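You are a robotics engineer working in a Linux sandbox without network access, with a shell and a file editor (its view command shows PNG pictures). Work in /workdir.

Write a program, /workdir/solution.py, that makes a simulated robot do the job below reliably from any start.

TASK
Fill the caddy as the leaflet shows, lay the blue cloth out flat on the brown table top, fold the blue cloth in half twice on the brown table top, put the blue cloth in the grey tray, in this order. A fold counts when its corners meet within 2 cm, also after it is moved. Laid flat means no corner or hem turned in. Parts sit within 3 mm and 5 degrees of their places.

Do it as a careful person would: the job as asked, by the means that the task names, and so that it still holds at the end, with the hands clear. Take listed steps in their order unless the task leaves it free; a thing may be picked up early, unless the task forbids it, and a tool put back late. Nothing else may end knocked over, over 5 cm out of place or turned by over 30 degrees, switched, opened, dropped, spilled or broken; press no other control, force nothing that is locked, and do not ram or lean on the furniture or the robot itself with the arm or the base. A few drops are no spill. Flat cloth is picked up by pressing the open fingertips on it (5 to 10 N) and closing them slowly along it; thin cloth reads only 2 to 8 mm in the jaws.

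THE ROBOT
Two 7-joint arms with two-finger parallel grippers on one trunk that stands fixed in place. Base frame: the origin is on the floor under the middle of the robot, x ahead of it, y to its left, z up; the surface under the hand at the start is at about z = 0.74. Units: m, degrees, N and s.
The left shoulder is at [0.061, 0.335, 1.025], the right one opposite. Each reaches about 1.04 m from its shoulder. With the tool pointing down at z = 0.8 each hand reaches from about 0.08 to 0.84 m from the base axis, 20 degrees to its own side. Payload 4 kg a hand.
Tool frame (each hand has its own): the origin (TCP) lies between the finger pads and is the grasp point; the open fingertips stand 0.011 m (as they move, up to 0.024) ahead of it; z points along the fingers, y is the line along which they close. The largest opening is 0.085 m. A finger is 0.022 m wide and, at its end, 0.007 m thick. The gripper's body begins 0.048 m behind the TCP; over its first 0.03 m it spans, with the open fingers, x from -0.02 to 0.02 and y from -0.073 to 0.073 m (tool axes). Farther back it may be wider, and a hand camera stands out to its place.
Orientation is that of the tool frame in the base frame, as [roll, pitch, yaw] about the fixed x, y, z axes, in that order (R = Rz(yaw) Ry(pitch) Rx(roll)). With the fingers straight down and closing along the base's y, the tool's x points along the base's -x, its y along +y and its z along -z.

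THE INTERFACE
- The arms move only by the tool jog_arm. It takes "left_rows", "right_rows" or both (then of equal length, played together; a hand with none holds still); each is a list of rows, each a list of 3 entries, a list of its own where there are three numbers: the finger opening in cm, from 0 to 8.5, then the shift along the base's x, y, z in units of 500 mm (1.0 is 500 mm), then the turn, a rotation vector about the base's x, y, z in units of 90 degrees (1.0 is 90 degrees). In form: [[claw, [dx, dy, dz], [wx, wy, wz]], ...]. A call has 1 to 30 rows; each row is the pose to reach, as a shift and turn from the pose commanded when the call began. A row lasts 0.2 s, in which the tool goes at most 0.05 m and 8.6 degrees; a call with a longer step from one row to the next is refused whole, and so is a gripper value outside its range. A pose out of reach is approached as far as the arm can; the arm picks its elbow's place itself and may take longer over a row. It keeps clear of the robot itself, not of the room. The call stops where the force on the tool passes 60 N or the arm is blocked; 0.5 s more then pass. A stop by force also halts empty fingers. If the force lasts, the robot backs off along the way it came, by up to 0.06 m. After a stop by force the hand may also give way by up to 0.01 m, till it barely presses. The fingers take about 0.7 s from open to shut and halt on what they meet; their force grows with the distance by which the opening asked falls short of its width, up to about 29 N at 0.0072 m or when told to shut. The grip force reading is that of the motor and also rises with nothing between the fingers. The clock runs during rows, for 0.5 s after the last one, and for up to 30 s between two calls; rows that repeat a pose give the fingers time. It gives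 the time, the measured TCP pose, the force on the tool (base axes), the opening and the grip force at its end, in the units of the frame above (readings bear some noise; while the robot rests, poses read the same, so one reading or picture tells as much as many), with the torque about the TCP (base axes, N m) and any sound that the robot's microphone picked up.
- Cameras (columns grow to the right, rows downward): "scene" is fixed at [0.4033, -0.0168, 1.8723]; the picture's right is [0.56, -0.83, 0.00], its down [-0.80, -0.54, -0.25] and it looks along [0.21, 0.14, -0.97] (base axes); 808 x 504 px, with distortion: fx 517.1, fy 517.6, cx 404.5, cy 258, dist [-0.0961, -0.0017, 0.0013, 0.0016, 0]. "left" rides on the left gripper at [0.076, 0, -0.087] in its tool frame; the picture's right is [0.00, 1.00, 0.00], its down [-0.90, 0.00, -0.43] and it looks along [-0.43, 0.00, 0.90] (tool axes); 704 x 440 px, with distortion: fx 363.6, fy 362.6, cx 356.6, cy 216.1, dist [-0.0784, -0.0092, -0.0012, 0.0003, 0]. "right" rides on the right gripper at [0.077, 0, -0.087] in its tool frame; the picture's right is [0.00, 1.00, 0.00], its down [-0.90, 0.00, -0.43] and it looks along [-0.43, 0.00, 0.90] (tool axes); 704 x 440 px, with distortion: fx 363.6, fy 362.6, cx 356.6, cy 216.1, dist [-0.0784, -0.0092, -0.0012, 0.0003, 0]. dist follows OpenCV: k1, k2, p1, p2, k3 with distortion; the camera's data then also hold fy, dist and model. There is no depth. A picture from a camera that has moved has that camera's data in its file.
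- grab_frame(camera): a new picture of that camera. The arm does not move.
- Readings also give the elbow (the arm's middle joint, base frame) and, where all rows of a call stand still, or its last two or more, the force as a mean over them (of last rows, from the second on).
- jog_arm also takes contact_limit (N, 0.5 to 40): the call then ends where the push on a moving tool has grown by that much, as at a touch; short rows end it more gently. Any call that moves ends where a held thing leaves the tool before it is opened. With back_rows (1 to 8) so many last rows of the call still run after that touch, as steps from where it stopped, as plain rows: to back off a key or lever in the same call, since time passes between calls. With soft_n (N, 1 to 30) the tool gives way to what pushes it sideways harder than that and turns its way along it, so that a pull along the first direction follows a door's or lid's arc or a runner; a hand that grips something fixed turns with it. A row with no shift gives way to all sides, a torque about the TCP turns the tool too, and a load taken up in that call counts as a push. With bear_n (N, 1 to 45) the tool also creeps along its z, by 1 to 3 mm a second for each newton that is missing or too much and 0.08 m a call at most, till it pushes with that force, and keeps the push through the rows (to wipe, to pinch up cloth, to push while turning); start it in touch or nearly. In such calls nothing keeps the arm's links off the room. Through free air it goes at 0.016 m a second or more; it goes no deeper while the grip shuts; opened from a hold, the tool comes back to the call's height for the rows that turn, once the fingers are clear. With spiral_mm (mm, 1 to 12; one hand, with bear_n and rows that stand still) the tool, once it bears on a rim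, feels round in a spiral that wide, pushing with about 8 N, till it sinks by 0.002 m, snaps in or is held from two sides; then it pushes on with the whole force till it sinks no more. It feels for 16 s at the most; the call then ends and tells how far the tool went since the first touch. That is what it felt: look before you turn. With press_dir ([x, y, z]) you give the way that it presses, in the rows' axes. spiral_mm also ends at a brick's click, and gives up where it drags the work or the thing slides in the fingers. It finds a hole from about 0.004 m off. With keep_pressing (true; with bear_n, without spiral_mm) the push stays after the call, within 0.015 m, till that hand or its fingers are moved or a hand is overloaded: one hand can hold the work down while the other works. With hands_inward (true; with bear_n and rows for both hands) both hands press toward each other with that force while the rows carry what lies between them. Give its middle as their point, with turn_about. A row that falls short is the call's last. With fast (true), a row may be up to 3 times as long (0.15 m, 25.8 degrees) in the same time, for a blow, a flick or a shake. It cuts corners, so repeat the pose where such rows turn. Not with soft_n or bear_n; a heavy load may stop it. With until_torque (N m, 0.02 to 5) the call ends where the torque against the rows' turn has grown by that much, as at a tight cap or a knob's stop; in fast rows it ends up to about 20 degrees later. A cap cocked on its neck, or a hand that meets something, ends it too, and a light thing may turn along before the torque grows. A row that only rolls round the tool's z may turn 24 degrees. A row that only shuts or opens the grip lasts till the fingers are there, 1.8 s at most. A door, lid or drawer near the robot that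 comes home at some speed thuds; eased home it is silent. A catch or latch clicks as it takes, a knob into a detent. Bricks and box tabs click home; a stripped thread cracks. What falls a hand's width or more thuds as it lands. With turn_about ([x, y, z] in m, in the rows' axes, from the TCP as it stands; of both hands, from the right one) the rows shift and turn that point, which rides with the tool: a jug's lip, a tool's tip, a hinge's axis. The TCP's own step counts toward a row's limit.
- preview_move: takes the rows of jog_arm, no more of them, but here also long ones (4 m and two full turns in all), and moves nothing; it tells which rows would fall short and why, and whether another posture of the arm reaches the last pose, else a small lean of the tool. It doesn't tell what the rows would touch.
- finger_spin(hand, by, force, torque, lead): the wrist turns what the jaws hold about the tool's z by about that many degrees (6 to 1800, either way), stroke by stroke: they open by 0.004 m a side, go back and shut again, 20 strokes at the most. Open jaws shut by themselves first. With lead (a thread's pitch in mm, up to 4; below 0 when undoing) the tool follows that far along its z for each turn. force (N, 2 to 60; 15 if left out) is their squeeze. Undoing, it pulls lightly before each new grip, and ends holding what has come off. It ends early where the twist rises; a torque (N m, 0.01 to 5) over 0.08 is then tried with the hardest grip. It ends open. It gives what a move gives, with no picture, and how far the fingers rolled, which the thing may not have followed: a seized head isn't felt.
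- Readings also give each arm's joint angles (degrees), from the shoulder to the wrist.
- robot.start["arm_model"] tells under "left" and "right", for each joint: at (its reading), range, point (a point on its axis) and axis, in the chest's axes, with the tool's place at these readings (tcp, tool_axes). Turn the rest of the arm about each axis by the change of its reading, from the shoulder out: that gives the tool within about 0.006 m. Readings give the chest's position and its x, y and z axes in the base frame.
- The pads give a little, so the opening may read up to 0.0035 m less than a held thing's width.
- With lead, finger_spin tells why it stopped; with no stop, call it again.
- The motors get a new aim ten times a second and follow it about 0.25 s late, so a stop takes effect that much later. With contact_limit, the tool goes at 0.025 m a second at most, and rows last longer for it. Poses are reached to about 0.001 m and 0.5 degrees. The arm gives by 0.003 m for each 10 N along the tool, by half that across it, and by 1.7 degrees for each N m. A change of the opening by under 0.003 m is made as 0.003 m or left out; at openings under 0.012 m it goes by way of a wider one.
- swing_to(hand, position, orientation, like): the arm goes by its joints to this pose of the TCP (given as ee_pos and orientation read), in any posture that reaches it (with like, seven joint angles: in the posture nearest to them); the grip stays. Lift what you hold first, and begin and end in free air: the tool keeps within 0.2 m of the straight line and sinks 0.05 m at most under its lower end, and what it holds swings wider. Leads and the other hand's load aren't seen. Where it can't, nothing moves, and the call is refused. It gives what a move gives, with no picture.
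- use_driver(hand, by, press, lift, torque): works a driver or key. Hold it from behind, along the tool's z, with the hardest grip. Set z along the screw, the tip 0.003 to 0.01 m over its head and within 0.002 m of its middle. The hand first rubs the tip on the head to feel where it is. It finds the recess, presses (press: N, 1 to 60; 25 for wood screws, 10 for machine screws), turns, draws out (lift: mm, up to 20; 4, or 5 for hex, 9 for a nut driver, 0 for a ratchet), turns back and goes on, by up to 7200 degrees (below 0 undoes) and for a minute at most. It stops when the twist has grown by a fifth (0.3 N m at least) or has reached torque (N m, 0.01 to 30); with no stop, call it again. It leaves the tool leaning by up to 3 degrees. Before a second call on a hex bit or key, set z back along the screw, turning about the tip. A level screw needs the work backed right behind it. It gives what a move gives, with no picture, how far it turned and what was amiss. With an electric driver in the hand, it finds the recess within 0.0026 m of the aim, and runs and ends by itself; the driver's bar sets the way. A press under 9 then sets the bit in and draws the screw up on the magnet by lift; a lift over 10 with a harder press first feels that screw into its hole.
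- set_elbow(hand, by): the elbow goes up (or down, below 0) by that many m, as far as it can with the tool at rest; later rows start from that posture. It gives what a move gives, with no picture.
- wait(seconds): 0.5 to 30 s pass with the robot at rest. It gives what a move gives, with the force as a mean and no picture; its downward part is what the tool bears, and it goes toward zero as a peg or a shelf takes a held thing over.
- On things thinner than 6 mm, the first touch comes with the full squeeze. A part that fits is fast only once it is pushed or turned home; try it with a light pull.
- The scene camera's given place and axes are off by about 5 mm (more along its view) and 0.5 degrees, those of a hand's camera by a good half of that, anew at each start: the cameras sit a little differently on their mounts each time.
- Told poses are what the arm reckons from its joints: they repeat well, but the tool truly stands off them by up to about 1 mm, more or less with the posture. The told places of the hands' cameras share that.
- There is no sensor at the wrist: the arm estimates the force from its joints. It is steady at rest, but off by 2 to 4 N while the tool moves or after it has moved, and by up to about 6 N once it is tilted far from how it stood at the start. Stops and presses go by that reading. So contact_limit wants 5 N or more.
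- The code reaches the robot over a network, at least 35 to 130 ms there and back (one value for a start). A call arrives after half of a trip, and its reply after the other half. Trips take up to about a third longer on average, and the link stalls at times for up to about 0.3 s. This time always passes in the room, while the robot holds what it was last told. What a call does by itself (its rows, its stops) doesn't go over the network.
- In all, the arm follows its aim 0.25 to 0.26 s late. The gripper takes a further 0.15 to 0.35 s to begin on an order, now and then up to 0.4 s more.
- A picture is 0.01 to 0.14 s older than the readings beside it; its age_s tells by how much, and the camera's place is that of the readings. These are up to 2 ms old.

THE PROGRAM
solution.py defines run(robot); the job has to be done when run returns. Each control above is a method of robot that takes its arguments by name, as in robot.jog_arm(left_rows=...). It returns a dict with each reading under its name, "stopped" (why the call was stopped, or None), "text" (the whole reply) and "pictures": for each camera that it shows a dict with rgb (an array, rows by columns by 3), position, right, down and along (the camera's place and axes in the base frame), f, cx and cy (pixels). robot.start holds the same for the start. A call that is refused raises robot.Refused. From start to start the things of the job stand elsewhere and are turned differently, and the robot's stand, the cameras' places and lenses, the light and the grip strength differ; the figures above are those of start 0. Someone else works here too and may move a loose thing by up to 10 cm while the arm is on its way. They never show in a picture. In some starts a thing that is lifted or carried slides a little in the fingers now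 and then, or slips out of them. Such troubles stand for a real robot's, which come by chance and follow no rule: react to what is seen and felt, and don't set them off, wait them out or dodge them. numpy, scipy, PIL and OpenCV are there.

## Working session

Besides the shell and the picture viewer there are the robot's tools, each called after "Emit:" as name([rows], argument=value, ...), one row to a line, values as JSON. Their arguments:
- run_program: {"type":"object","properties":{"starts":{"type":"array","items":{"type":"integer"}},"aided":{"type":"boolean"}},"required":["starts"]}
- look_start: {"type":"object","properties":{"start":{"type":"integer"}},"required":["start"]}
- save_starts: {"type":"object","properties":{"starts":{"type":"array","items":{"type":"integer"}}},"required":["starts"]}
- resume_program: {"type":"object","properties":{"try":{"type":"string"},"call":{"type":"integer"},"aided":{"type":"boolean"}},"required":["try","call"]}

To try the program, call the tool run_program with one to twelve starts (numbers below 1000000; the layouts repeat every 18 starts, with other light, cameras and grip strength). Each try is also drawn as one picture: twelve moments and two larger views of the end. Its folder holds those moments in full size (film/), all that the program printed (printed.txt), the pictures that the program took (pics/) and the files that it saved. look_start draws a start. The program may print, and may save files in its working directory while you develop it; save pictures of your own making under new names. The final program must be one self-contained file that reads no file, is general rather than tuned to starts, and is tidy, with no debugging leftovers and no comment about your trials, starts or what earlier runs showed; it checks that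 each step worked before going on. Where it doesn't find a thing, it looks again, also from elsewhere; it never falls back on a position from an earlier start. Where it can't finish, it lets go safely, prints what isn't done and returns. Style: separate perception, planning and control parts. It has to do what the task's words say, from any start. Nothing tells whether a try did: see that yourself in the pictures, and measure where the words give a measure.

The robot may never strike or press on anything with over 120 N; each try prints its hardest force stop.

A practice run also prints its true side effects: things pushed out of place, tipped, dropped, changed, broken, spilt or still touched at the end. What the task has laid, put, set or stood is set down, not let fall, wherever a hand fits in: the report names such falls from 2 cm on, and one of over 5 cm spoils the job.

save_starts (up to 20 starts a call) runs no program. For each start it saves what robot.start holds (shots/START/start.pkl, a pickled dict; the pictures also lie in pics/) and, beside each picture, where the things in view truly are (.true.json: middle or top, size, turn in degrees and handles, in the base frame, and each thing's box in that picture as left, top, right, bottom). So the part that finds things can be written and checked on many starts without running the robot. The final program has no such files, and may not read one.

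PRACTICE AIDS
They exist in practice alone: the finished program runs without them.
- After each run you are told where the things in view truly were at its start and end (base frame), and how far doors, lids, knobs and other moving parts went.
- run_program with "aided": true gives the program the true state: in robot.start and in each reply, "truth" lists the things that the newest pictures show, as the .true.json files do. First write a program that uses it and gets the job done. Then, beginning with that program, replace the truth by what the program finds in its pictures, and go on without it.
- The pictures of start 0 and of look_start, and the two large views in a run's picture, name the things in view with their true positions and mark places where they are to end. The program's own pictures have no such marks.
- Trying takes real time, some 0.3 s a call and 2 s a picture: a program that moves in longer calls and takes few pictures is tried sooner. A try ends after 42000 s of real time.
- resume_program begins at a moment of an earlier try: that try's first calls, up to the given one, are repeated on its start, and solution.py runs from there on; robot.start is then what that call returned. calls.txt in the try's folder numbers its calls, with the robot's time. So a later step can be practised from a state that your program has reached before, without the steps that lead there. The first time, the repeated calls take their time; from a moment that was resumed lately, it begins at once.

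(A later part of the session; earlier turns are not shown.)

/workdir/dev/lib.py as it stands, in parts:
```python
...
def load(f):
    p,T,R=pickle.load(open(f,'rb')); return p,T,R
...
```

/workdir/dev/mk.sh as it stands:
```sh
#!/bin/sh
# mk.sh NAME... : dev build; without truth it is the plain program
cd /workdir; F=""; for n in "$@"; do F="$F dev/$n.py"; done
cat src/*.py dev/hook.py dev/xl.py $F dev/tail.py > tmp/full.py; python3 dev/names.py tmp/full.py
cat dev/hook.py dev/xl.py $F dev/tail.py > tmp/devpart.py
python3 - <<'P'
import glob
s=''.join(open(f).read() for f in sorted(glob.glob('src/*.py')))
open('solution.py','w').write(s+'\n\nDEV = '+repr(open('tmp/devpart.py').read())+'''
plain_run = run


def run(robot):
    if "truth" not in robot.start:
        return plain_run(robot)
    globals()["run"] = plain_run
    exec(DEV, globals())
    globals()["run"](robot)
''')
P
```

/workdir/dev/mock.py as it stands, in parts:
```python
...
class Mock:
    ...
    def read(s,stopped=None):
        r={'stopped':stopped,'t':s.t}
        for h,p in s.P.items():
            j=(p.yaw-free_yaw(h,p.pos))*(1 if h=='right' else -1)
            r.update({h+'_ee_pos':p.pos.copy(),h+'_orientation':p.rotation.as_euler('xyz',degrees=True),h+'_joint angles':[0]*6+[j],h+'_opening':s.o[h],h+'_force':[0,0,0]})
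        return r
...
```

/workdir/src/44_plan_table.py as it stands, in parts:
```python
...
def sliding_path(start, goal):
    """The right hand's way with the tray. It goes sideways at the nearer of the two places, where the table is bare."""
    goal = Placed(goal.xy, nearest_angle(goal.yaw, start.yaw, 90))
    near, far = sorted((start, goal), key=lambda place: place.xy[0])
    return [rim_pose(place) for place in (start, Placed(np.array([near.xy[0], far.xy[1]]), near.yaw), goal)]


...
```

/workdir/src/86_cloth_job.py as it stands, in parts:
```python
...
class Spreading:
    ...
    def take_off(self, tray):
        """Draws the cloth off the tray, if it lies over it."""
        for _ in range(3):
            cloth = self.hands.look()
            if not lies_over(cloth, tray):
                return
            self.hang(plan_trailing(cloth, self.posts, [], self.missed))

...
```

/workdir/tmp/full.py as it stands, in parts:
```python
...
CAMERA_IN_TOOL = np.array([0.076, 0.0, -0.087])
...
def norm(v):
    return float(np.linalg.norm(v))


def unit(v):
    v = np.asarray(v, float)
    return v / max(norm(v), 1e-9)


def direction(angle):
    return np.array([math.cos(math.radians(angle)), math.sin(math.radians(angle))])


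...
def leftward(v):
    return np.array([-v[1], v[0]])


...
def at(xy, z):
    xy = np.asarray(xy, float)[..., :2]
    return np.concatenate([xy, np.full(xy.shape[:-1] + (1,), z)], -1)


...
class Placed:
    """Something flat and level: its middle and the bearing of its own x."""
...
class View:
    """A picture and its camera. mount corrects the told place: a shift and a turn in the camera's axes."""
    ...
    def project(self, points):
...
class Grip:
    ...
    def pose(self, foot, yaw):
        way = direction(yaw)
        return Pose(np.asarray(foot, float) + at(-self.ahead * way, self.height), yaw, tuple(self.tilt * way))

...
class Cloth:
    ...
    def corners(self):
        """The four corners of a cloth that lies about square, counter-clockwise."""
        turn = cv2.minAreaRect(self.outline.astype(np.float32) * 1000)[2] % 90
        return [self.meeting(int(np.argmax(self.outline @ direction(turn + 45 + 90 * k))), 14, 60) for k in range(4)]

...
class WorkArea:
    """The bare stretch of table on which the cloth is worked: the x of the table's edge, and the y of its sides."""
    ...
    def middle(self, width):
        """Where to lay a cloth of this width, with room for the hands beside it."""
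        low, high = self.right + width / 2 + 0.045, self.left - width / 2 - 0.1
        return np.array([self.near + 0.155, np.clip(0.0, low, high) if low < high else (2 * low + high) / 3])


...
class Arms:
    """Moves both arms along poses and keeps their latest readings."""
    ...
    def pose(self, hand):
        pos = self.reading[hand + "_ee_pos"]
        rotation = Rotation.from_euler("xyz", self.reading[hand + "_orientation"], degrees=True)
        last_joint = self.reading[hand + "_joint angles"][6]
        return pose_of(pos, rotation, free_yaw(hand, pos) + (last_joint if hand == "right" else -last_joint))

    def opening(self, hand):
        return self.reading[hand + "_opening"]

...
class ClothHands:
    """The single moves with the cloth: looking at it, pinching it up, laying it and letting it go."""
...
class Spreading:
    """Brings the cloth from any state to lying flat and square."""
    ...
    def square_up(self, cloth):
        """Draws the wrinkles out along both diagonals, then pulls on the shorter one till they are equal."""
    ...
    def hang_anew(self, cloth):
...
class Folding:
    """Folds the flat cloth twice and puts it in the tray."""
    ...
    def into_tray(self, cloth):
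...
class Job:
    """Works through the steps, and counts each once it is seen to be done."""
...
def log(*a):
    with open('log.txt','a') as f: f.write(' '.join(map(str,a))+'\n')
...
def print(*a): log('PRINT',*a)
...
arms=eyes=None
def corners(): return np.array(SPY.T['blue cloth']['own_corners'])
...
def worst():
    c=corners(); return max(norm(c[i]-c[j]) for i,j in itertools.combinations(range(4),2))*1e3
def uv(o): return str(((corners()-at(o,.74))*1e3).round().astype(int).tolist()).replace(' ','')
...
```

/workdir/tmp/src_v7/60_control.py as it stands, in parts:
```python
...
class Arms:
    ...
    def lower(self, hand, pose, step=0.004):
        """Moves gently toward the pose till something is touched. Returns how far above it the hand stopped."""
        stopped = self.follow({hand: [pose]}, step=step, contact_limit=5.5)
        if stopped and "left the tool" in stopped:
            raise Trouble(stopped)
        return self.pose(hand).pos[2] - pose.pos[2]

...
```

View /workdir/tmp/a.png

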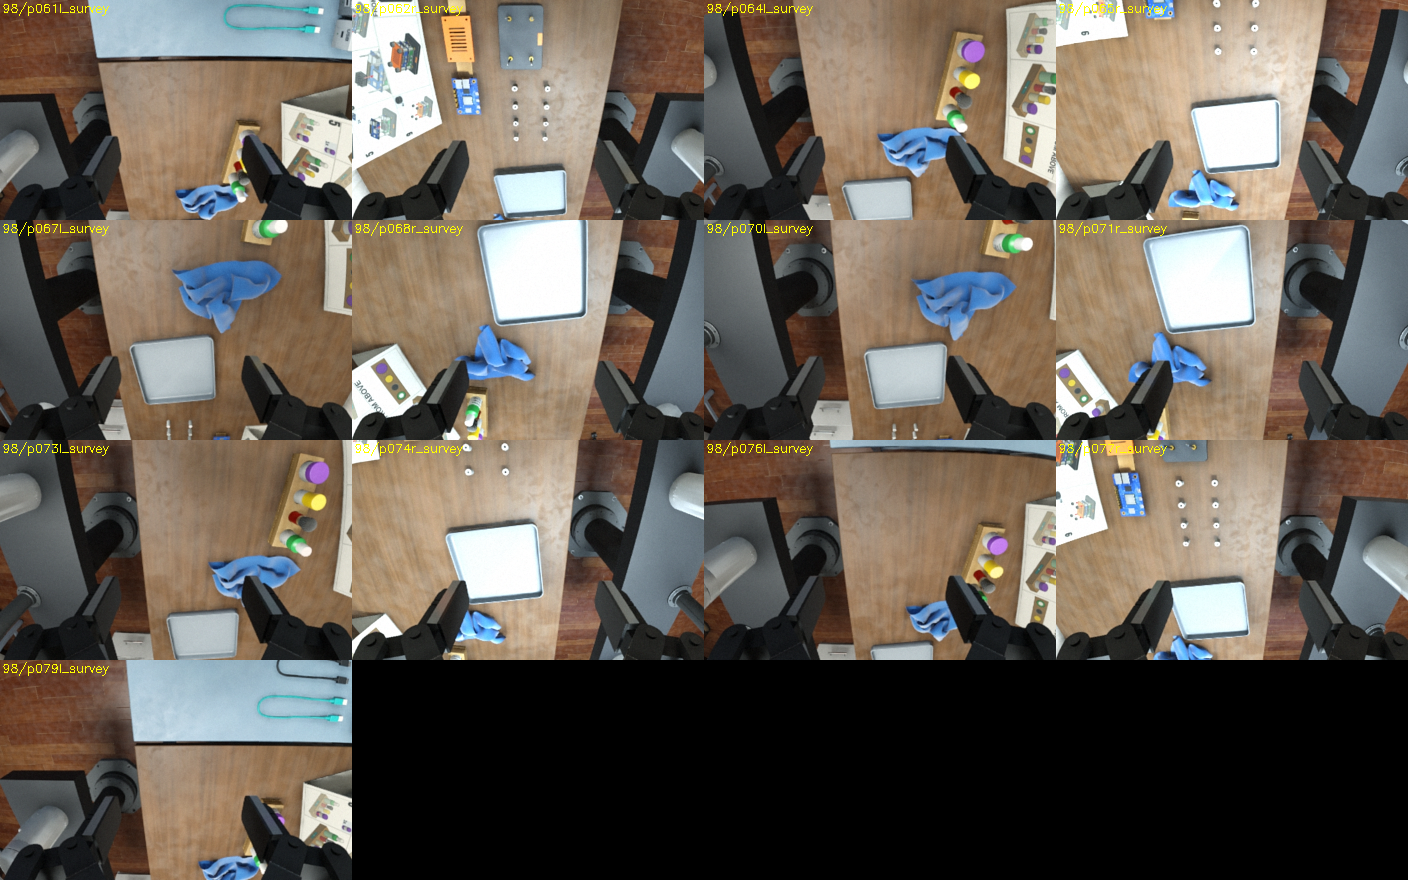

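```bash
cd /workdir; cat > dev/t42.py <<'E'
exec(open('/workdir/dev/mock.py').read())
P0=load('runs/052_start107/p141l_look.pkl')[0]
class FakeEyes:
    def __init__(s,arms): s.arms=arms; s.poly=None
    def look(s,h):
        p=s.arms.pose(h); R=p.rotation; pic=dict(P0,position=p.pos+R.apply(CAMERA_IN_TOOL),right=R.apply([0,1,0]),down=R.apply([-.9026,0,-.4305]),along=R.apply([-.4305,0,.9026]))
        im=np.full((440,704,3),(150,115,80),np.uint8); v=View(pic)
        pts=np.vstack([np.linspace(a,b,20) for a,b in zip(s.poly,np.roll(s.poly,-1,0))]); px=v.project(pts); px=px[px[:,0]>-900]
        cv2.fillPoly(im,[np.int32(px*16)],(60,140,230),cv2.LINE_AA,4); return View(dict(pic,rgb=im))
def square(c,a,zs=(0,0,0,0)):
    out=[]
    for k,z in enumerate(zs):
        d=direction(45+90*k); q=c+a/2**.5*d; t=leftward(d); g=.0177
        out+=[at(q-g*d-g*t,.741),at(q-(g-math.sqrt(g*g-z*z))*d,.741+z),at(q-g*d+g*t,.741)]
    return np.array(out)
for edge,right,left in ((.245,-.402,.057),(.345,-.492,.06),(.245,-.348,.336),(.345,-.3,.255),(.295,-.4,.14)):
    area=WorkArea(edge,right,left); R=Mock(); arms=Arms(R); E=FakeEyes(arms); mid=area.middle(.36); H=ClothHands(arms,E,area,mid)
    E.poly=square(mid,.292,(0,.006,.01,.014)); flat=H.look(); print('heights',np.array(H.tip_heights(flat))*1e3,[round(c.gap*1e3) for c in flat.corners])
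    S=Spreading(H,[]); S.square_up(flat); print('square',R.lean,R.t); S.hang_anew(flat); print('spread',R.lean,R.t,H.whereabouts)
    class Tr:
        place=Placed(np.array([area.near+.4525,-.3]),0.); home=Placed(np.array([.45,-.25]),20.)
        def slide_to(s,p): print('  tray',[(q.xy,round(q.yaw),round(norm(q.lean))) for q in sliding_path(s.place,p)]); s.place=p
    p=np.array([area.near+.175,min(0,left-.173)]); F=Folding(H,Tr(),p); E.poly=square(p+[-.068,.073],.146); R.lean=0
    c=F.fold_twice(flat); print('fold',p,R.lean,R.t,R.P['right']); u=H.undo
    def undo(h): print('  end',R.P['right'],R.lean); u(h); E.poly=square(F.tray.place.xy,.146)
    H.undo=undo; F.into_tray(c); S.take_off(Placed(np.array([.8,-.3]),0.))
E
python3 dev/t42.py
cat > dev/k7.py <<'E'
def zs(): return str((corners()[:,2]*1e3-740).round().astype(int).tolist()).replace(' ','')
def which(xy): return int(np.argmin(np.linalg.norm(corners()[:,:2]-xy,axis=1)))
_th=ClothHands.tip_heights
def tip_heights(self,cloth):
    r=_th(self,cloth); C=corners()
    log('  TIPS',*[f'c{which(k.xy)}:z{C[which(k.xy),2]*1e3-740:.0f}/{z*1e3:.0f},g{k.gap*1e3:.0f},in{(C[which(k.xy),:2]-k.point)@k.inward*1e3:.0f}' for k,z in zip(cloth.corners,r)]); return r
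ClothHands.tip_heights=tip_heights
_un=ClothHands.uncurl
def uncurl(self,hand,stroke):
    u=unit(stroke[0].xy-stroke[-1].xy); pt=stroke[-1].xy-.03*u; k=which(pt); a=corners()[k]; _un(self,hand,stroke); eyes.look(hand); b=corners()[k]
    log(f'  UNCURL c{k} in{(a[:2]-pt)@u*1e3:.0f} z{a[2]*1e3-740:.0f} -> in{(b[:2]-pt)@u*1e3:.0f} z{b[2]*1e3-740:.0f}')
ClothHands.uncurl=uncurl
_ft=Folding.fold_twice
def fold_twice(self,cloth):
    try: return _ft(self,cloth)
    finally: log(f'  F2 worst {worst():.0f}',uv(self.place+[0,.133]))
Folding.fold_twice=fold_twice
_di=Folding.draw_in
def draw_in(self,hold):
    _di(self,hold); log(f'  DRAWN worst {worst():.0f}',uv(self.tray.place.xy))
Folding.draw_in=draw_in
_undo=ClothHands.undo
def undo(self,hold):
    if hold.push==16: eyes.look('right'); log(f'  ARRIVED worst {worst():.0f} o{arms.opening("right")*1e3:.1f}')
    _undo(self,hold)
ClothHands.undo=undo
Job.ATTEMPTS=2
E
sh dev/mk.sh h0 k7; python3 -c "
import ast; ast.parse(open('/workdir/solution.py').read()); exec(open('/workdir/tmp/full.py').read()); print('ok')"
```

```text
heights [ 2.    7.42 11.53 14.44] [0, 1, 2, 6]
square 1.999999999999947 82.20000000000044
spread 24.00000000000002 106.70000000000071 [ 0.48 -0.2 ]
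fold [ 0.51 -0.12] 22.99999999999998 136.6000000000006 Pose(pos=array([ 0.46, -0.17,  1.06]), yaw=np.float64(-270.0), lean=(np.float64(-0.0), np.float64(-0.0)))
  tray [(array([ 0.68, -0.3 ]), -270, 0), (array([ 0.53, -0.3 ]), -270, 0), (array([ 0.53, -0.24]), -270, 0)]
  end Pose(pos=array([ 0.69, -0.3 ,  0.77]), yaw=np.float64(-225.05499526424865), lean=(np.float64(-0.0), np.float64(-0.0))) 22.99999999999998
heights [ 1.25  7.09 10.46 14.58] [0, 1, 2, 5]
square 7.9998111193169565 71.70000000000034
spread 24.00000000000002 97.70000000000063 [ 0.52 -0.21]
fold [ 0.54 -0.11] 8.000000000000071 126.80000000000094 Pose(pos=array([ 0.49, -0.17,  1.06]), yaw=np.float64(-270.0), lean=(np.float64(-0.0), np.float64(-0.0)))
  tray [(array([ 0.71, -0.3 ]), -270, 0), (array([ 0.56, -0.3 ]), -270, 0), (array([ 0.56, -0.23]), -270, 0)]
  end Pose(pos=array([ 0.73, -0.3 ,  0.77]), yaw=np.float64(-225.0550047450498), lean=(np.float64(-0.0), np.float64(-0.0))) 8.000000000000071
heights [ 2.    7.42 11.53 14.44] [0, 1, 2, 6]
square 1.9999999999995832 75.40000000000038
spread 24.00000000000002 99.90000000000065 [0.48 0.  ]
fold [0.51 0.  ] 13.999999999999973 130.00000000000085 Pose(pos=array([ 0.46, -0.06,  1.06]), yaw=np.float64(-270.0), lean=(np.float64(-0.0), np.float64(-0.0)))
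  tray [(array([ 0.68, -0.3 ]), -270, 0), (array([ 0.53, -0.3 ]), -270, 0), (array([ 0.53, -0.12]), -270, 0)]
  end Pose(pos=array([ 0.69, -0.18,  0.77]), yaw=np.float64(-225.05496810655325), lean=(np.float64(-0.0), np.float64(-0.0))) 13.999999999999973
heights [ 2.    7.42 11.53 14.44] [0, 1, 2, 6]
square 0.9999999999999003 75.40000000000038
spread 15.999999999999972 98.90000000000063 [ 0.52 -0.01]
fold [0.54 0.  ] 0.9999999999999002 128.00000000000094 Pose(pos=array([ 0.49, -0.06,  1.06]), yaw=np.float64(-270.0), lean=(np.float64(-0.0), np.float64(-0.0)))
  tray [(array([ 0.71, -0.3 ]), -270, 0), (array([ 0.56, -0.3 ]), -270, 0), (array([ 0.56, -0.12]), -270, 0)]
  end Pose(pos=array([ 0.73, -0.18,  0.77]), yaw=np.float64(-225.05503299004909), lean=(np.float64(-0.0), np.float64(-0.0))) 0.9999999999999002
heights [ 2.    7.42 11.53 14.44] [0, 1, 2, 6]
square 1.0000000000002645 82.20000000000044
spread 24.00000000000002 106.1000000000007 [ 0.48 -0.13]
fold [ 0.51 -0.03] 9.999999999999902 135.40000000000066 Pose(pos=array([ 0.46, -0.09,  1.06]), yaw=np.float64(-270.0), lean=(np.float64(-0.0), np.float64(-0.0)))
  tray [(array([ 0.68, -0.3 ]), -270, 0), (array([ 0.53, -0.3 ]), -270, 0), (array([ 0.53, -0.15]), -270, 0)]
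  end Pose(pos=array([ 0.69, -0.22,  0.77]), yaw=np.float64(-225.0549824931993), lean=(np.float64(-0.0), np.float64(-0.0))) 9.999999999999902
```

Emit:
run_program(starts=[108,109,110,111,112,113], aided=true)

```text
start 108: the program ran to its end; ended at 1014 s after 683 calls; force stops 0; side effects: none; picture: runs/057_start108/film.png
truly, at the start (base frame, m): cleaning caddy middle [0.731, 0.481, 0.755], turned 69.0 degrees; screen cleaner middle [0.421, 0.219, 0.791], turned 99.0 degrees; dusting brush middle [0.473, 0.325, 0.783], turned 155.0 degrees; swab tube middle [0.617, 0.494, 0.782], turned -68.0 degrees; putty tub middle [0.439, 0.49, 0.769], turned 89.0 degrees; blue cloth middle [0.575, 0.139, 0.758], its own corners [[0.476, 0.161, 0.745], [0.53, 0.139, 0.741], [0.619, 0.032, 0.77], [0.6, 0.256, 0.741]], 22% lying open; brown table top top [0.74, -0.18, 0.74], turned -90.0 degrees; cloth tray top [0.652, -0.163, 0.744], turned -66.0 degrees
truly, at the end (base frame, m): cleaning caddy middle [0.729, 0.484, 0.755], turned 69.0 degrees; screen cleaner middle [0.702, 0.416, 0.799], turned -171.0 degrees; dusting brush middle [0.719, 0.46, 0.791], turned -136.0 degrees; swab tube middle [0.735, 0.502, 0.79], turned -13.0 degrees; putty tub middle [0.754, 0.552, 0.777], turned 140.0 degrees; blue cloth middle [0.673, -0.145, 0.749], its own corners [[0.578, -0.101, 0.745], [0.599, -0.113, 0.752], [0.591, -0.1, 0.751], [0.583, -0.101, 0.755]], 26% lying open; brown table top top [0.74, -0.18, 0.74], turned -90.0 degrees; cloth tray top [0.656, -0.162, 0.744], turned -65.0 degrees; white spacer middle [0.565, -0.36, 0.751], turned -90.0 degrees; grey tray middle [0.656, -0.162, 0.752], turned -65.0 degrees; white spacer middle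 [0.565, -0.406, 0.751], turned -90.0 degrees; white spacer middle [0.49, -0.36, 0.751], turned -90.0 degrees; white spacer middle [0.565, -0.452, 0.751], turned -90.0 degrees; blue node board middle [0.68, -0.476, 0.765], turned -90.0 degrees; white spacer middle [0.49, -0.406, 0.751], turned -90.0 degrees; white spacer middle [0.565, -0.498, 0.751], turned -90.0 degrees

start 109: the program ran to its end; ended at 1428 s after 872 calls; force stops 0; side effects: none; picture: runs/057_start109/film.png
truly, at the start (base frame, m): cleaning caddy middle [0.453, 0.263, 0.755], turned 150.0 degrees; screen cleaner middle [0.43, 0.419, 0.791], turned 141.0 degrees; dusting brush middle [0.617, 0.515, 0.783], turned -163.0 degrees; swab tube middle [0.35, 0.451, 0.782], turned 77.0 degrees; putty tub middle [0.691, 0.357, 0.769], turned 91.0 degrees; blue cloth middle [0.502, 0.073, 0.756], its own corners [[0.389, 0.128, 0.742], [0.446, 0.062, 0.741], [0.552, -0.018, 0.747], [0.547, 0.117, 0.755]], 30% lying open; brown table top top [0.64, -0.18, 0.74], turned -90.0 degrees; cloth tray top [0.484, -0.122, 0.744], turned -94.0 degrees; grey tray middle [0.484, -0.122, 0.752], turned -94.0 degrees; teal patch lead middle [0.608, 0.653, 0.743]; teal plug middle [0.718, 0.633, 0.746], turned -90.0 degrees; teal plug middle [0.718, 0.673, 0.746], turned -90.0 degrees; black usb lead middle [0.622, 0.741, 0.743]; black usb plug middle [0.716, 0.721, 0.744], turned -90.0 degrees; black usb plug middle [0.716, 0.761, 0.744], turned -90.0 degrees; pink patch lead middle [0.608, 0.829, 0.743]
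truly, at the end (base frame, m): cleaning caddy middle [0.454, 0.263, 0.755], turned 150.0 degrees; screen cleaner middle [0.518, 0.225, 0.799], turned -101.0 degrees; dusting brush middle [0.477, 0.251, 0.791], turned -48.0 degrees; swab tube middle [0.439, 0.272, 0.79], turned -171.0 degrees; putty tub middle [0.393, 0.299, 0.777], turned -132.0 degrees; blue cloth middle [0.481, -0.039, 0.743], its own corners [[0.624, -0.18, 0.741], [0.343, -0.175, 0.741], [0.338, 0.072, 0.741], [0.605, 0.093, 0.741]], 88% lying open; brown table top top [0.64, -0.18, 0.74], turned -90.0 degrees; cloth tray top [0.783, -0.121, 0.744], turned -90.0 degrees; white spacer middle [0.465, -0.36, 0.751], turned -90.0 degrees; white spacer middle [0.465, -0.406, 0.751], turned -90.0 degrees; white spacer middle [0.39, -0.36, 0.751], turned -90.0 degrees; white spacer middle [0.39, -0.406, 0.751], turned -90.0 degrees; white spacer middle [0.465, -0.452, 0.751], turned -90.0 degrees; white spacer middle [0.39, -0.452, 0.751], turned -90.0 degrees; white spacer middle [0.465, -0.498, 0.751], turned -90.0 degrees; white spacer middle [0.39, -0.498, 0.751], turned -90.0 degrees

start 110: the program ran to its end; ended at 430 s after 270 calls; force stops 0; side effects: none; picture: runs/057_start110/film.png
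truly, at the start (base frame, m): cleaning caddy middle [0.568, 0.234, 0.755], turned -131.0 degrees; screen cleaner middle [0.552, 0.385, 0.791], turned 133.0 degrees; dusting brush middle [0.387, 0.131, 0.783], turned -68.0 degrees; swab tube middle [0.356, 0.247, 0.782], turned 47.0 degrees; putty tub middle [0.76, 0.407, 0.769], turned -140.0 degrees; blue cloth middle [0.506, 0.041, 0.759], its own corners [[0.406, 0.075, 0.754], [0.452, 0.044, 0.741], [0.563, -0.05, 0.741], [0.509, 0.131, 0.745]], 21% lying open; brown table top top [0.69, -0.23, 0.74], turned -90.0 degrees; cloth tray top [0.535, -0.214, 0.744], turned -99.0 degrees; grey tray middle [0.535, -0.214, 0.752], turned -99.0 degrees; white spacer middle [0.515, -0.41, 0.751], turned -90.0 degrees; white spacer middle [0.44, -0.41, 0.751], turned -90.0 degrees; white spacer middle [0.515, -0.456, 0.751], turned -90.0 degrees; white spacer middle [0.44, -0.456, 0.751], turned -90.0 degrees; white spacer middle [0.515, -0.502, 0.751], turned -90.0 degrees; white spacer middle [0.44, -0.502, 0.751], turned -90.0 degrees; white spacer middle [0.515, -0.548, 0.751], turned -90.0 degrees
truly, at the end (base frame, m): cleaning caddy middle [0.57, 0.233, 0.755], turned -131.0 degrees; screen cleaner middle [0.619, 0.289, 0.799], turned -4.0 degrees; dusting brush middle [0.588, 0.253, 0.791], turned -164.0 degrees; swab tube middle [0.559, 0.218, 0.79], turned -68.0 degrees; putty tub middle [0.525, 0.179, 0.777], turned 84.0 degrees; blue cloth middle [0.548, -0.223, 0.748], its own corners [[0.484, -0.157, 0.748], [0.491, -0.142, 0.746], [0.494, -0.129, 0.745], [0.522, -0.134, 0.745]], 28% lying open; brown table top top [0.69, -0.23, 0.74], turned -90.0 degrees; cloth tray top [0.537, -0.21, 0.744],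 turned -99.0 degrees; white spacer middle [0.515, -0.41, 0.751], turned -90.0 degrees; white spacer middle [0.515, -0.456, 0.751], turned -90.0 degrees; white spacer middle [0.44, -0.41, 0.751], turned -90.0 degrees; grey tray middle [0.537, -0.21, 0.752], turned -99.0 degrees; white spacer middle [0.44, -0.456, 0.751], turned -90.0 degrees; white spacer middle [0.515, -0.502, 0.751], turned -90.0 degrees; white spacer middle [0.44, -0.502, 0.751], turned -90.0 degrees; white spacer middle [0.515, -0.548, 0.751], turned -90.0 degrees

start 111: the program ran to its end; ended at 585 s after 344 calls; force stops 0; side effects: none; picture: runs/057_start111/film.png
truly, at the start (base frame, m): cleaning caddy middle [0.648, 0.203, 0.755], turned -86.0 degrees; screen cleaner middle [0.494, 0.127, 0.791], turned -135.0 degrees; dusting brush middle [0.64, 0.375, 0.783], turned 159.0 degrees; swab tube middle [0.768, 0.241, 0.782], turned -27.0 degrees; putty tub middle [0.43, 0.157, 0.769], turned -82.0 degrees; blue cloth middle [0.553, 0.023, 0.76], its own corners [[0.46, 0.079, 0.741], [0.502, 0.0, 0.741], [0.602, -0.081, 0.741], [0.553, 0.111, 0.741]], 22% lying open; brown table top top [0.74, -0.28, 0.74], turned -90.0 degrees; cloth tray top [0.603, -0.261, 0.744], turned -66.0 degrees; grey tray middle [0.603, -0.261, 0.752], turned -66.0 degrees; white spacer middle [0.49, -0.46, 0.751], turned -90.0 degrees; white spacer middle [0.565, -0.46, 0.751], turned -90.0 degrees; white spacer middle [0.49, -0.506, 0.751], turned -90.0 degrees; white spacer middle [0.565, -0.506, 0.751], turned -90.0 degrees
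truly, at the end (base frame, m): cleaning caddy middle [0.651, 0.205, 0.755], turned -85.0 degrees; dusting brush middle [0.649, 0.232, 0.791], turned 33.0 degrees; blue cloth middle [0.624, -0.231, 0.747], its own corners [[0.533, -0.196, 0.749], [0.534, -0.205, 0.753], [0.531, -0.199, 0.745], [0.53, -0.199, 0.746]], 26% lying open; brown table top top [0.74, -0.28, 0.74], turned -90.0 degrees; cloth tray top [0.605, -0.26, 0.744], turned -67.0 degrees; white spacer middle [0.565, -0.46, 0.751], turned -90.0 degrees; white spacer middle [0.565, -0.506, 0.751], turned -90.0 degrees; white spacer middle [0.49, -0.46, 0.751], turned -90.0 degrees; grey tray middle [0.605, -0.26, 0.752], turned -67.0 degrees; white spacer middle [0.49, -0.506, 0.751], turned -90.0 degrees; white spacer middle [0.565, -0.552, 0.751], turned -90.0 degrees; white spacer middle [0.49, -0.552, 0.751], turned -90.0 degrees; blue node board middle [0.68, -0.576, 0.765], turned -90.0 degrees; white spacer middle [0.565, -0.598, 0.751], turned -90.0 degrees; white spacer middle [0.49, -0.598, 0.751], turned -90.0 degrees; vented cover middle [0.68, -0.705, 0.758], turned -90.0 degrees

start 112: the program ran to its end; ended at 552 s after 354 calls; force stops 0; side effects: none; picture: runs/057_start112/film.png
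truly, at the start (base frame, m): cleaning caddy middle [0.654, 0.294, 0.755], turned -174.0 degrees; screen cleaner middle [0.432, 0.329, 0.791], turned 137.0 degrees; dusting brush middle [0.657, 0.418, 0.783], turned 87.0 degrees; swab tube middle [0.39, 0.445, 0.782], turned 154.0 degrees; putty tub middle [0.577, 0.405, 0.769], turned 59.0 degrees; blue cloth middle [0.551, 0.102, 0.755], its own corners [[0.445, 0.133, 0.747], [0.479, 0.061, 0.741], [0.615, 0.013, 0.741], [0.612, 0.153, 0.756]], 30% lying open; brown table top top [0.74, -0.23, 0.74], turned -90.0 degrees; cloth tray top [0.636, -0.237, 0.744], turned -89.0 degrees; grey tray middle [0.636, -0.237, 0.752], turned -89.0 degrees; teal patch lead middle [0.707, 0.603, 0.743]; white spacer middle [0.49, -0.41, 0.751], turned -90.0 degrees; teal plug middle [0.818, 0.583, 0.746], turned -90.0 degrees; black usb lead middle [0.722, 0.691, 0.743]; white spacer middle [0.565, -0.41, 0.751], turned -90.0 degrees; teal plug middle [0.818, 0.623, 0.746], turned -90.0 degrees
truly, at the end (base frame, m): cleaning caddy middle [0.648, 0.293, 0.755], turned -174.0 degrees; screen cleaner middle [0.722, 0.301, 0.799], turned -11.0 degrees; dusting brush middle [0.673, 0.296, 0.791], turned -68.0 degrees; swab tube middle [0.629, 0.291, 0.79], turned -13.0 degrees; blue cloth middle [0.651, -0.249, 0.749], its own corners [[0.594, -0.163, 0.746], [0.597, -0.173, 0.748], [0.595, -0.174, 0.748], [0.595, -0.163, 0.745]], 25% lying open; brown table top top [0.74, -0.23, 0.74], turned -90.0 degrees; cloth tray top [0.638, -0.242, 0.744], turned -89.0 degrees; white spacer middle [0.565, -0.41, 0.751], turned -90.0 degrees; white spacer middle [0.565, -0.456, 0.751], turned -90.0 degrees; grey tray middle [0.638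, -0.242, 0.752], turned -89.0 degrees; white spacer middle [0.565, -0.502, 0.751], turned -90.0 degrees; white spacer middle [0.49, -0.41, 0.751], turned -90.0 degrees; blue node board middle [0.68, -0.526, 0.765], turned -90.0 degrees; white spacer middle [0.49, -0.456, 0.751], turned -90.0 degrees; white spacer middle [0.565, -0.548, 0.751], turned -90.0 degrees; white spacer middle [0.49, -0.502, 0.751], turned -90.0 degrees

start 113: the program ran to its end; ended at 1289 s after 762 calls; force stops 0; side effects: stack spacer00 tipped; stack spacer11 was pushed out of place; stack spacer00 was pushed out of place; stack spacer10 was pushed out of place; stack leaflet was pushed out of place; picture: runs/057_start113/film.png
truly, at the start (base frame, m): cleaning caddy middle [0.619, 0.257, 0.755], turned 92.0 degrees; screen cleaner middle [0.692, 0.459, 0.791], turned -90.0 degrees; dusting brush middle [0.321, 0.142, 0.783], turned 99.0 degrees; swab tube middle [0.386, 0.277, 0.782], turned 50.0 degrees; putty tub middle [0.389, 0.176, 0.769], turned -147.0 degrees; blue cloth middle [0.53, 0.057, 0.759], its own corners [[0.41, 0.061, 0.751], [0.467, 0.027, 0.741], [0.615, -0.001, 0.741], [0.551, 0.126, 0.748]], 26% lying open; brown table top top [0.64, -0.23, 0.74], turned -90.0 degrees; cloth tray top [0.456, -0.233, 0.744], turned -55.0 degrees; grey tray middle [0.456, -0.233, 0.752], turned -55.0 degrees; white spacer middle [0.465, -0.41, 0.751], turned -90.0 degrees; caddy leaflet middle [0.845, 0.164, 0.873], turned -111.0 degrees; white spacer middle [0.39, -0.41, 0.751], turned -90.0 degrees; white spacer middle [0.465, -0.456, 0.751], turned -90.0 degrees
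truly, at the end (base frame, m): cleaning caddy middle [0.619, 0.257, 0.755], turned 92.0 degrees; screen cleaner middle [0.621, 0.184, 0.799], turned -12.0 degrees; dusting brush middle [0.62, 0.232, 0.791], turned -155.0 degrees; swab tube middle [0.619, 0.276, 0.79], turned 131.0 degrees; putty tub middle [0.618, 0.328, 0.777], turned 177.0 degrees; blue cloth middle [0.473, -0.236, 0.749], its own corners [[0.382, -0.201, 0.746], [0.395, -0.195, 0.748], [0.374, -0.219, 0.745], [0.383, -0.2, 0.745]], 26% lying open; brown table top top [0.64, -0.23, 0.74], turned -90.0 degrees; cloth tray top [0.46, -0.237, 0.744], turned -55.0 degrees; white spacer middle [0.379, -0.447, 0.751], turned -90.0 degrees; white spacer middle [0.386, -0.458, 0.751], turned -90.0 degrees; white spacer middle [0.403, -0.482, 0.751], turned -86.0 degrees; white spacer middle [0.359, -0.439, 0.746], turned -56.0 degrees; grey tray middle [0.46, -0.237, 0.752], turned -55.0 degrees; white spacer middle [0.39, -0.502, 0.751], turned -90.0 degrees; white spacer middle [0.428, -0.519, 0.751], turned -85.0 degrees; white spacer middle [0.465, -0.548, 0.751], turned -90.0 degrees
```

```bash
cd /workdir; cat > dev/lg4.py <<'E'
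import sys,re
def zz(s): return re.sub(r'\[\[.*\]\]',lambda m:'z'+str([int(x.split(',')[2]) for x in m.group(0)[2:-2].split('],[')]).replace(' ',''),s)
for d in sys.argv[1:]:
    print('==',d); fold=False; line=[]; last=''
    def flush():
        if line: print('  ',' '.join(line)); line.clear()
    for l in open(d+'/log.txt'):
        l=l.rstrip()
        if re.match(r'mount|\s+stretch|\s+plan_work|\s+plan_fold',l): continue
        s=re.sub(r' d\[[0-9,]*\]','',l); s=re.sub(r' t\d+ rt\d+','',s); s=re.sub(r' l:\[[-0-9,]*\]',' l',s); s=re.sub(r' r:\[[-0-9,]*\]',' r',s); s=s.replace(', ',','); s=re.sub(r'\((-?\d+),\d+\)',r'\1',s); t=s.strip()
        if s.startswith('FOLD1'): flush(); print('  ',last); fold=True; continue
        if 'PRINT' in s or 'STOP' in s or 'Error' in s:
            flush(); print(s[:150]); fold=False if 'PRINT cloth' in s else fold; continue
        if fold:
            if s.startswith(('LOOK','END')): s=zz(s)
            if not t.lower().startswith(('lay','take')): print(s[:135])
        elif t.startswith('LAY'): line.append('>' if 'way 0' in s else '<' if 'way 180' in s else '^')
        elif t.startswith('plan_pull'): line.append('p')
        elif t.startswith('TIPS'): line.append('T')
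        elif t.startswith('UNCURL'): m=re.match(r'UNCURL c(\d) in(\S+) z(\S+) -> in(\S+) z(\S+)',t); line.append(f'U{m[1]}({m[2]},{m[3]}>{m[4]},{m[5]})')
        elif s.startswith('LOOK'): last=zz(s); line.append(s.split()[2][1:] if s.split()[2][0]=='0' else s.split()[2])
    flush()
E
python3 dev/lg4.py runs/057_start1*
```

```text
== runs/057_start108
PRINT dusting brush: it does not go into its hole; looking again
   .22 > .62 < .80 .82
  STOP 246 stopped in row 1 (right hand): the arm was blocked; the commanded pose is now the measured one
PRINT cloth: stopped in row 1 (right hand): the arm was blocked; the commanded pose is now the measured one; looking again
   .40 < .35 > .75 .75 > .97 p .99 T U3(9,13>2,6) U1(22,1>23,1) 1.00 T U3(6,5>1,4) U1(34,1>30,1) 1.00 p .99 < 1.00 p .98 T U3(15,7>15,10) U1(18,1>21,1) .98 T U3(32,10>26,10) U1(20,1>20,1) .98 p 1.01 > 1.00 p 1.00 T U3(11,10>4,3) U1(22,0>19,1) 1.01 T U3(8,5>5,2) U1(31,1>26,1) 1.01 p .98 < .99 p 1.01 T U3(9,7>3,6) 1.02 T U3(13,6>5,6) 1.02 p 1.03
   LOOK sh 1.03 L[294,284,292,288] g[3,10,3,9] sw[8,6,6,6] D413,408 S[290,293,289,289] #592 z[1,1,1,10] 0.98
  F1 03:8 12:3 [[-129,147,1],[-132,-146,6],[-134,-146,8],[-128,145,9]]
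LOOK sh 0.27 L[148,146,143,145] g[5,3,2,5] sw[6,4,2,4] 01:12 02:8 03:5 12:16 13:14 23:6 #614 z[1,3,6,5] 0.26
  F2 worst 16 [[-126,17,1],[-131,6,3],[-130,22,6],[-125,19,5]]
LOOK sh 0.27 L[148,148,143,147] g[5,3,2,4] sw[5,4,2,4] 01:12 02:8 03:5 12:16 13:14 23:6 #636 z[1,3,6,5] 0.26
  ARRIVED worst 13 o0.4
  DRAWN worst 12 [[-265,261,1],[-264,252,5],[-267,264,6],[-265,264,5]]
LOOK sh 0.26 L[143,150,141,147] g[3,2,5,1] sw[2,4,3,3] 01:10 02:6 03:5 12:12 13:12 23:2 #648 z[1,5,6,5] 0.26
  ARRIVED worst 26 o2.3
  DRAWN worst 26 [[-47,89,5],[-33,68,12],[-34,83,11],[-42,86,15]]
LOOK sh 0.29 L[153,139,150,154] g[6,12,0,16] sw[7,4,9,9] 01:26 02:16 03:12 12:15 13:20 23:9 #661 z[5,12,11,15] 0.26
LOOK sh 0.29 L[148,155,146,154] g[15,6,8,-2] sw[5,5,3,7] 01:25 02:14 03:11 12:15 13:20 23:9 #682 z[5,12,11,15] 0.26
END 01:25 02:14 03:11 12:15 13:20 23:9 #682 z[5,12,11,15] 0.26
== runs/057_start109
   .30 < .48 > .73 < .97 p .98 T U0(-0,9>2,1) .97 T p .98
   LOOK sh 0.98 L[285,285,287,285] g[7,5,4,7] sw[6,3,2,8] D411,406 S[289,293,288,285] #182 z[1,2,1,1] 0.98
  F1 03:8 12:7 [[-128,148,2],[-131,-144,1],[-133,-151,1],[-131,141,2]]
LOOK sh 0.26 L[153,146,145,130] g[16,5,4,2] sw[13,3,2,3] 01:12 02:14 03:6 12:26 13:7 23:20 #204 z[1,5,1,2] 0.26
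  F2 worst 26 [[-124,21,1],[-130,11,5],[-115,32,1],[-127,16,2]]
LOOK sh 0.27 L[154,145,145,130] g[16,4,4,3] sw[14,3,3,3] 01:12 02:14 03:6 12:26 13:7 23:20 #226 z[1,5,1,2] 0.26
  ARRIVED worst 22 o2.0
  DRAWN worst 21 [[-43,85,6],[-36,74,9],[-26,93,8],[-44,82,6]]
LOOK sh 0.29 L[148,145,148,150] g[13,7,1,14] sw[7,6,8,10] 01:13 02:19 03:3 12:21 13:12 23:21 #239 z[6,9,8,6] 0.26
  ARRIVED worst 21 o0.0
  DRAWN worst 21 [[-46,74,6],[-40,63,10],[-32,82,9],[-48,71,6]]
LOOK sh 0.29 L[151,146,148,148] g[10,8,6,15] sw[5,6,12,10] 01:13 02:16 03:4 12:21 13:12 23:20 #251 z[6,10,9,6] 0.26
  ARRIVED worst 22 o2.3
  DRAWN worst 22 [[-38,76,6],[-34,64,9],[-24,84,7],[-39,73,6]]
LOOK sh 0.28 L[150,134,140,151] g[14,6,-1,18] sw[7,7,12,11] 01:13 02:16 03:3 12:22 13:11 23:19 #264 z[6,9,7,6] 0.24
  ARRIVED worst 27 o3.3
  DRAWN worst 27 [[-27,77,5],[-22,57,9],[-9,81,6],[-28,73,6]]
LOOK sh 0.27 L[149,129,138,145] g[12,8,3,16] sw[7,7,13,10] 01:21 02:18 03:4 12:27 13:17 23:21 #277 z[5,9,6,6] 0.24
PRINT cloth: it can't be drawn into the tray
   .27 ^ .24 .24 < .72 > .92 < .95 > .95 < .96 > .99 p 1.00 T U3(9,8>6,1) .99 T U3(12,1>5,1) .99 p 1.00 p 1.00 p 1.00 p 1.00 p 1.00 .96 p .97 T U3(16,4>5,3) .99 T U3(19,3>17,4) 1.00 p .99 p 1.00 p 1.00 p 1.01 p 1.00
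  STOP 612 stopped in row 4 (left hand): the held thing left the tool; the commanded pose is now the measured one
   .98 p .99 T U3(21,7>15,7) 1.00 T U3(24,7>16,7) 1.00 p 1.00 p 1.01 p 1.01 p 1.01 p 1.01 < .97 p .98 T U2(13,1>25,1) U3(9,6>3,5) U1(6,1>5,1) .99 T U2(28,1>18,1) U3(9,7>13,1) U1(14,3>13,1) .99 p .99 > .82
  STOP 824 stopped in row 1 (right hand): the arm was blocked; the commanded pose is now the measured one
PRINT cloth: stopped in row 1 (right hand): the arm was blocked; the commanded pose is now the measured one; looking again
   .47 > .41 <
PRINT cloth: the cloth does not come to lie flat
PRINT not done: lay the cloth flat,fold it twice,put it in the tray (it failed 2 times)
== runs/057_start110
   .20 < .41 > .76 < .99 p .99 T p 1.02 p 1.02
   LOOK sh 1.02 L[294,289,288,293] g[2,3,6,8] sw[3,1,6,6] D417,414 S[294,296,294,292] #190 z[1,2,2,5] 0.99
  F1 01:9 23:28 [[-130,-136,1],[-135,-144,2],[-129,153,1],[-101,156,1]]
LOOK sh 0.27 L[143,145,140,154] g[13,8,2,5] sw[6,8,3,7] 01:10 02:24 03:44 12:14 13:38 23:30 #212 z[3,1,1,1] 0.27
  F2 worst 44 [[-132,0,3],[-131,10,1],[-126,23,1],[-96,26,1]]
LOOK sh 0.27 L[143,146,137,155] g[13,7,1,4] sw[6,8,2,7] 01:10 02:24 03:44 12:14 13:38 23:30 #234 z[3,1,1,1] 0.27
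  ARRIVED worst 44 o2.4
  DRAWN worst 44 [[-57,52,8],[-51,68,6],[-49,80,5],[-21,77,5]]
LOOK sh 0.30 L[151,145,146,160] g[9,12,10,7] sw[6,11,9,7] 01:17 02:29 03:44 12:12 13:31 23:28 #247 z[8,6,5,5] 0.28
LOOK sh 0.31 L[153,147,143,161] g[9,12,11,6] sw[6,10,8,7] 01:17 02:30 03:45 12:13 13:32 23:28 #269 z[8,6,5,5] 0.28
END 01:17 02:30 03:45 12:13 13:32 23:28 #269 z[8,6,5,5] 0.28
== runs/057_start111
   .21 < .36 > .41 > .40 .40 ^ .37 < .79 > .99 p .98 T p 1.02
   LOOK sh 1.02 L[289,295,287,292] g[1,2,5,5] sw[3,3,3,4] D413,414 S[293,292,292,293] #251 z[6,4,6,1] 1.0
  F1 01:5 23:6 [[-132,-148,5],[-130,-146,1],[-128,149,1],[-132,146,4]]
LOOK sh 0.26 L[144,147,145,145] g[8,1,3,3] sw[5,3,3,4] 01:12 02:7 03:8 12:13 13:9 23:5 #273 z[7,11,1,3] 0.27
  F2 worst 13 [[-126,20,7],[-132,11,11],[-127,17,1],[-131,15,3]]
LOOK sh 0.26 L[143,146,145,147] g[7,3,3,3] sw[4,2,3,5] 01:12 02:7 03:8 12:13 13:9 23:5 #295 z[7,11,1,3] 0.27
  ARRIVED worst 11 o2.0
  DRAWN worst 12 [[-44,85,9],[-46,75,14],[-49,83,5],[-49,84,6]]
LOOK sh 0.29 L[149,153,141,147] g[10,8,6,6] sw[5,9,7,7] 01:11 02:7 03:6 12:12 13:12 23:1 #308 z[9,14,5,6] 0.26
  ARRIVED worst 12 o0.0
  DRAWN worst 11 [[-49,76,9],[-52,67,13],[-52,74,5],[-53,74,6]]
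LOOK sh 0.29 L[150,151,141,146] g[11,9,6,2] sw[8,7,4,9] 01:10 02:5 03:5 12:11 13:10 23:1 #321 z[9,13,5,6] 0.25
LOOK sh 0.28 L[151,153,143,151] g[5,7,3,0] sw[5,5,2,4] 01:10 02:5 03:5 12:10 13:10 23:1 #342 z[9,13,5,6] 0.26
PRINT not done: put it in the tray (the cloth has left the tray)
== runs/057_start112
   .30 < .36 > .89 < .98 p .98 T U2(7,1>8,1) .97 T U2(11,1>7,1) .97 p .99 > 1.00 p .98 T p 1.03
   LOOK sh 1.03 L[295,292,294,291] g[5,3,4,3] sw[2,3,4,2] D417,418 S[294,295,295,296] #248 z[1,1,1,1] 1.0
  F1 03:5 12:3 [[-134,150,2],[-132,-145,1],[-130,-147,1],[-129,151,1]]
LOOK sh 0.26 L[146,145,146,146] g[5,3,3,3] sw[4,3,2,2] 01:9 02:9 03:5 12:3 13:10 23:11 #270 z[2,4,5,1] 0.25
  F2 worst 11 [[-131,20,2],[-129,11,4],[-132,12,5],[-126,20,1]]
LOOK sh 0.26 L[148,147,144,145] g[5,2,2,3] sw[4,3,1,2] 01:9 02:9 03:5 12:3 13:10 23:11 #292 z[2,4,5,1] 0.25
  ARRIVED worst 11 o1.9
  DRAWN worst 13 [[-43,87,6],[-38,78,8],[-39,75,9],[-42,87,5]]
LOOK sh 0.29 L[153,137,142,153] g[6,7,14,12] sw[6,7,11,9] 01:10 02:13 03:1 12:3 13:10 23:13 #305 z[6,8,9,5] 0.26
  ARRIVED worst 11 o2.9
  DRAWN worst 13 [[-40,82,6],[-37,72,8],[-38,70,9],[-39,82,5]]
LOOK sh 0.29 L[152,137,140,152] g[8,7,11,10] sw[6,8,9,8] 01:11 02:13 03:1 12:2 13:11 23:13 #318 z[6,8,9,5] 0.26
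  ARRIVED worst 12 o3.2
  DRAWN worst 11 [[-42,79,6],[-40,69,8],[-41,68,8],[-41,79,5]]
LOOK sh 0.28 L[150,133,143,150] g[8,9,7,10] sw[6,8,10,8] 01:10 02:11 03:1 12:1 13:10 23:11 #331 z[6,8,8,5] 0.25
LOOK sh 0.28 L[152,134,141,150] g[7,8,8,10] sw[7,7,8,8] 01:11 02:11 03:1 12:2 13:11 23:11 #353 z[6,8,8,5] 0.25
END 01:11 02:11 03:1 12:2 13:11 23:11 #353 z[6,8,8,5] 0.25
== runs/057_start113
  STOP 40 stopped in row 8 (left hand): the held thing left the tool; the commanded pose is now the measured one
PRINT swab tube: stopped in row 8 (left hand): the held thing left the tool; the commanded pose is now the measured one; looking again
PRINT putty tub: it does not stay where it is; looking again
   .27 < .42 > .60
PRINT cloth: the left arm fell short; looking again
   .59 > .88 < 1.00 p .98 T U2(6,13>8,7) .98 T U2(7,7>3,5) .98 p 1.01 1.00 p .98 T U0(11,1>-6,1) U2(31,9>26,8) U3(21,1>21,1) .99 T U0(10,1>11,1) U2(8,8>8,7) U3(32,1>25,1) 1.00 p 1.02 > 1.02 p 1.00 T U3(33,1>28,1) U0(6,1>9,1) .99 T U3(27,1>22,1) U0(18,1>12,1) 1.00 p 1.00 > 1.02 p .98 T U0(9,1>10,1) U2(15,8>14,9) .99 T U2(11,9>12,6) U0(20,1>17,1) .98 p 1.01 > .99 p .99 T U3(23,1>10,1) U0(9,1>8,1) U2(14,8>15,6) 1.00 T U3(27,1>0,0) U0(8,1>6,1) U2(20,6>15,7) 1.00 p 1.03 < 1.00 p 1.00 T U2(11,2>9,2) 1.00 T U2(12,2>7,1) U3(10,1>5,1) 1.01 p 1.02 p 1.02
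   LOOK sh 1.02 L[295,290,284,290] g[1,3,10,10] sw[4,6,7,5] D414,407 S[293,290,285,293] #683 z[1,1,1,1] 0.98
  F1 03:7 12:16 [[-134,139,6],[-108,-152,2],[-123,-148,2],[-129,141,2]]
LOOK sh 0.27 L[141,146,134,156] g[3,2,4,14] sw[4,4,2,13] 01:16 02:8 03:4 12:23 13:13 23:11 #705 z[1,4,2,1] 0.26
  F2 worst 23 [[-121,12,1],[-107,6,4],[-128,15,2],[-117,14,1]]
LOOK sh 0.27 L[141,145,134,156] g[4,1,6,14] sw[4,5,2,14] 01:16 02:8 03:4 12:24 13:14 23:12 #727 z[1,4,2,1] 0.26
  ARRIVED worst 33 o2.0
  DRAWN worst 33 [[-38,75,5],[-25,72,7],[-57,66,5],[-37,75,5]]
LOOK sh 0.30 L[147,153,128,169] g[17,9,3,10] sw[6,9,4,17] 01:13 02:21 03:1 12:33 13:13 23:22 #740 z[5,7,5,5] 0.26
LOOK sh 0.29 L[168,139,150,143] g[3,25,8,2] sw[17,5,4,6] 01:14 02:20 03:2 12:32 13:13 23:21 #761 z[6,8,5,5] 0.26
END 01:14 02:20 03:2 12:32 13:13 23:21 #761 z[6,8,5,5] 0.26
```

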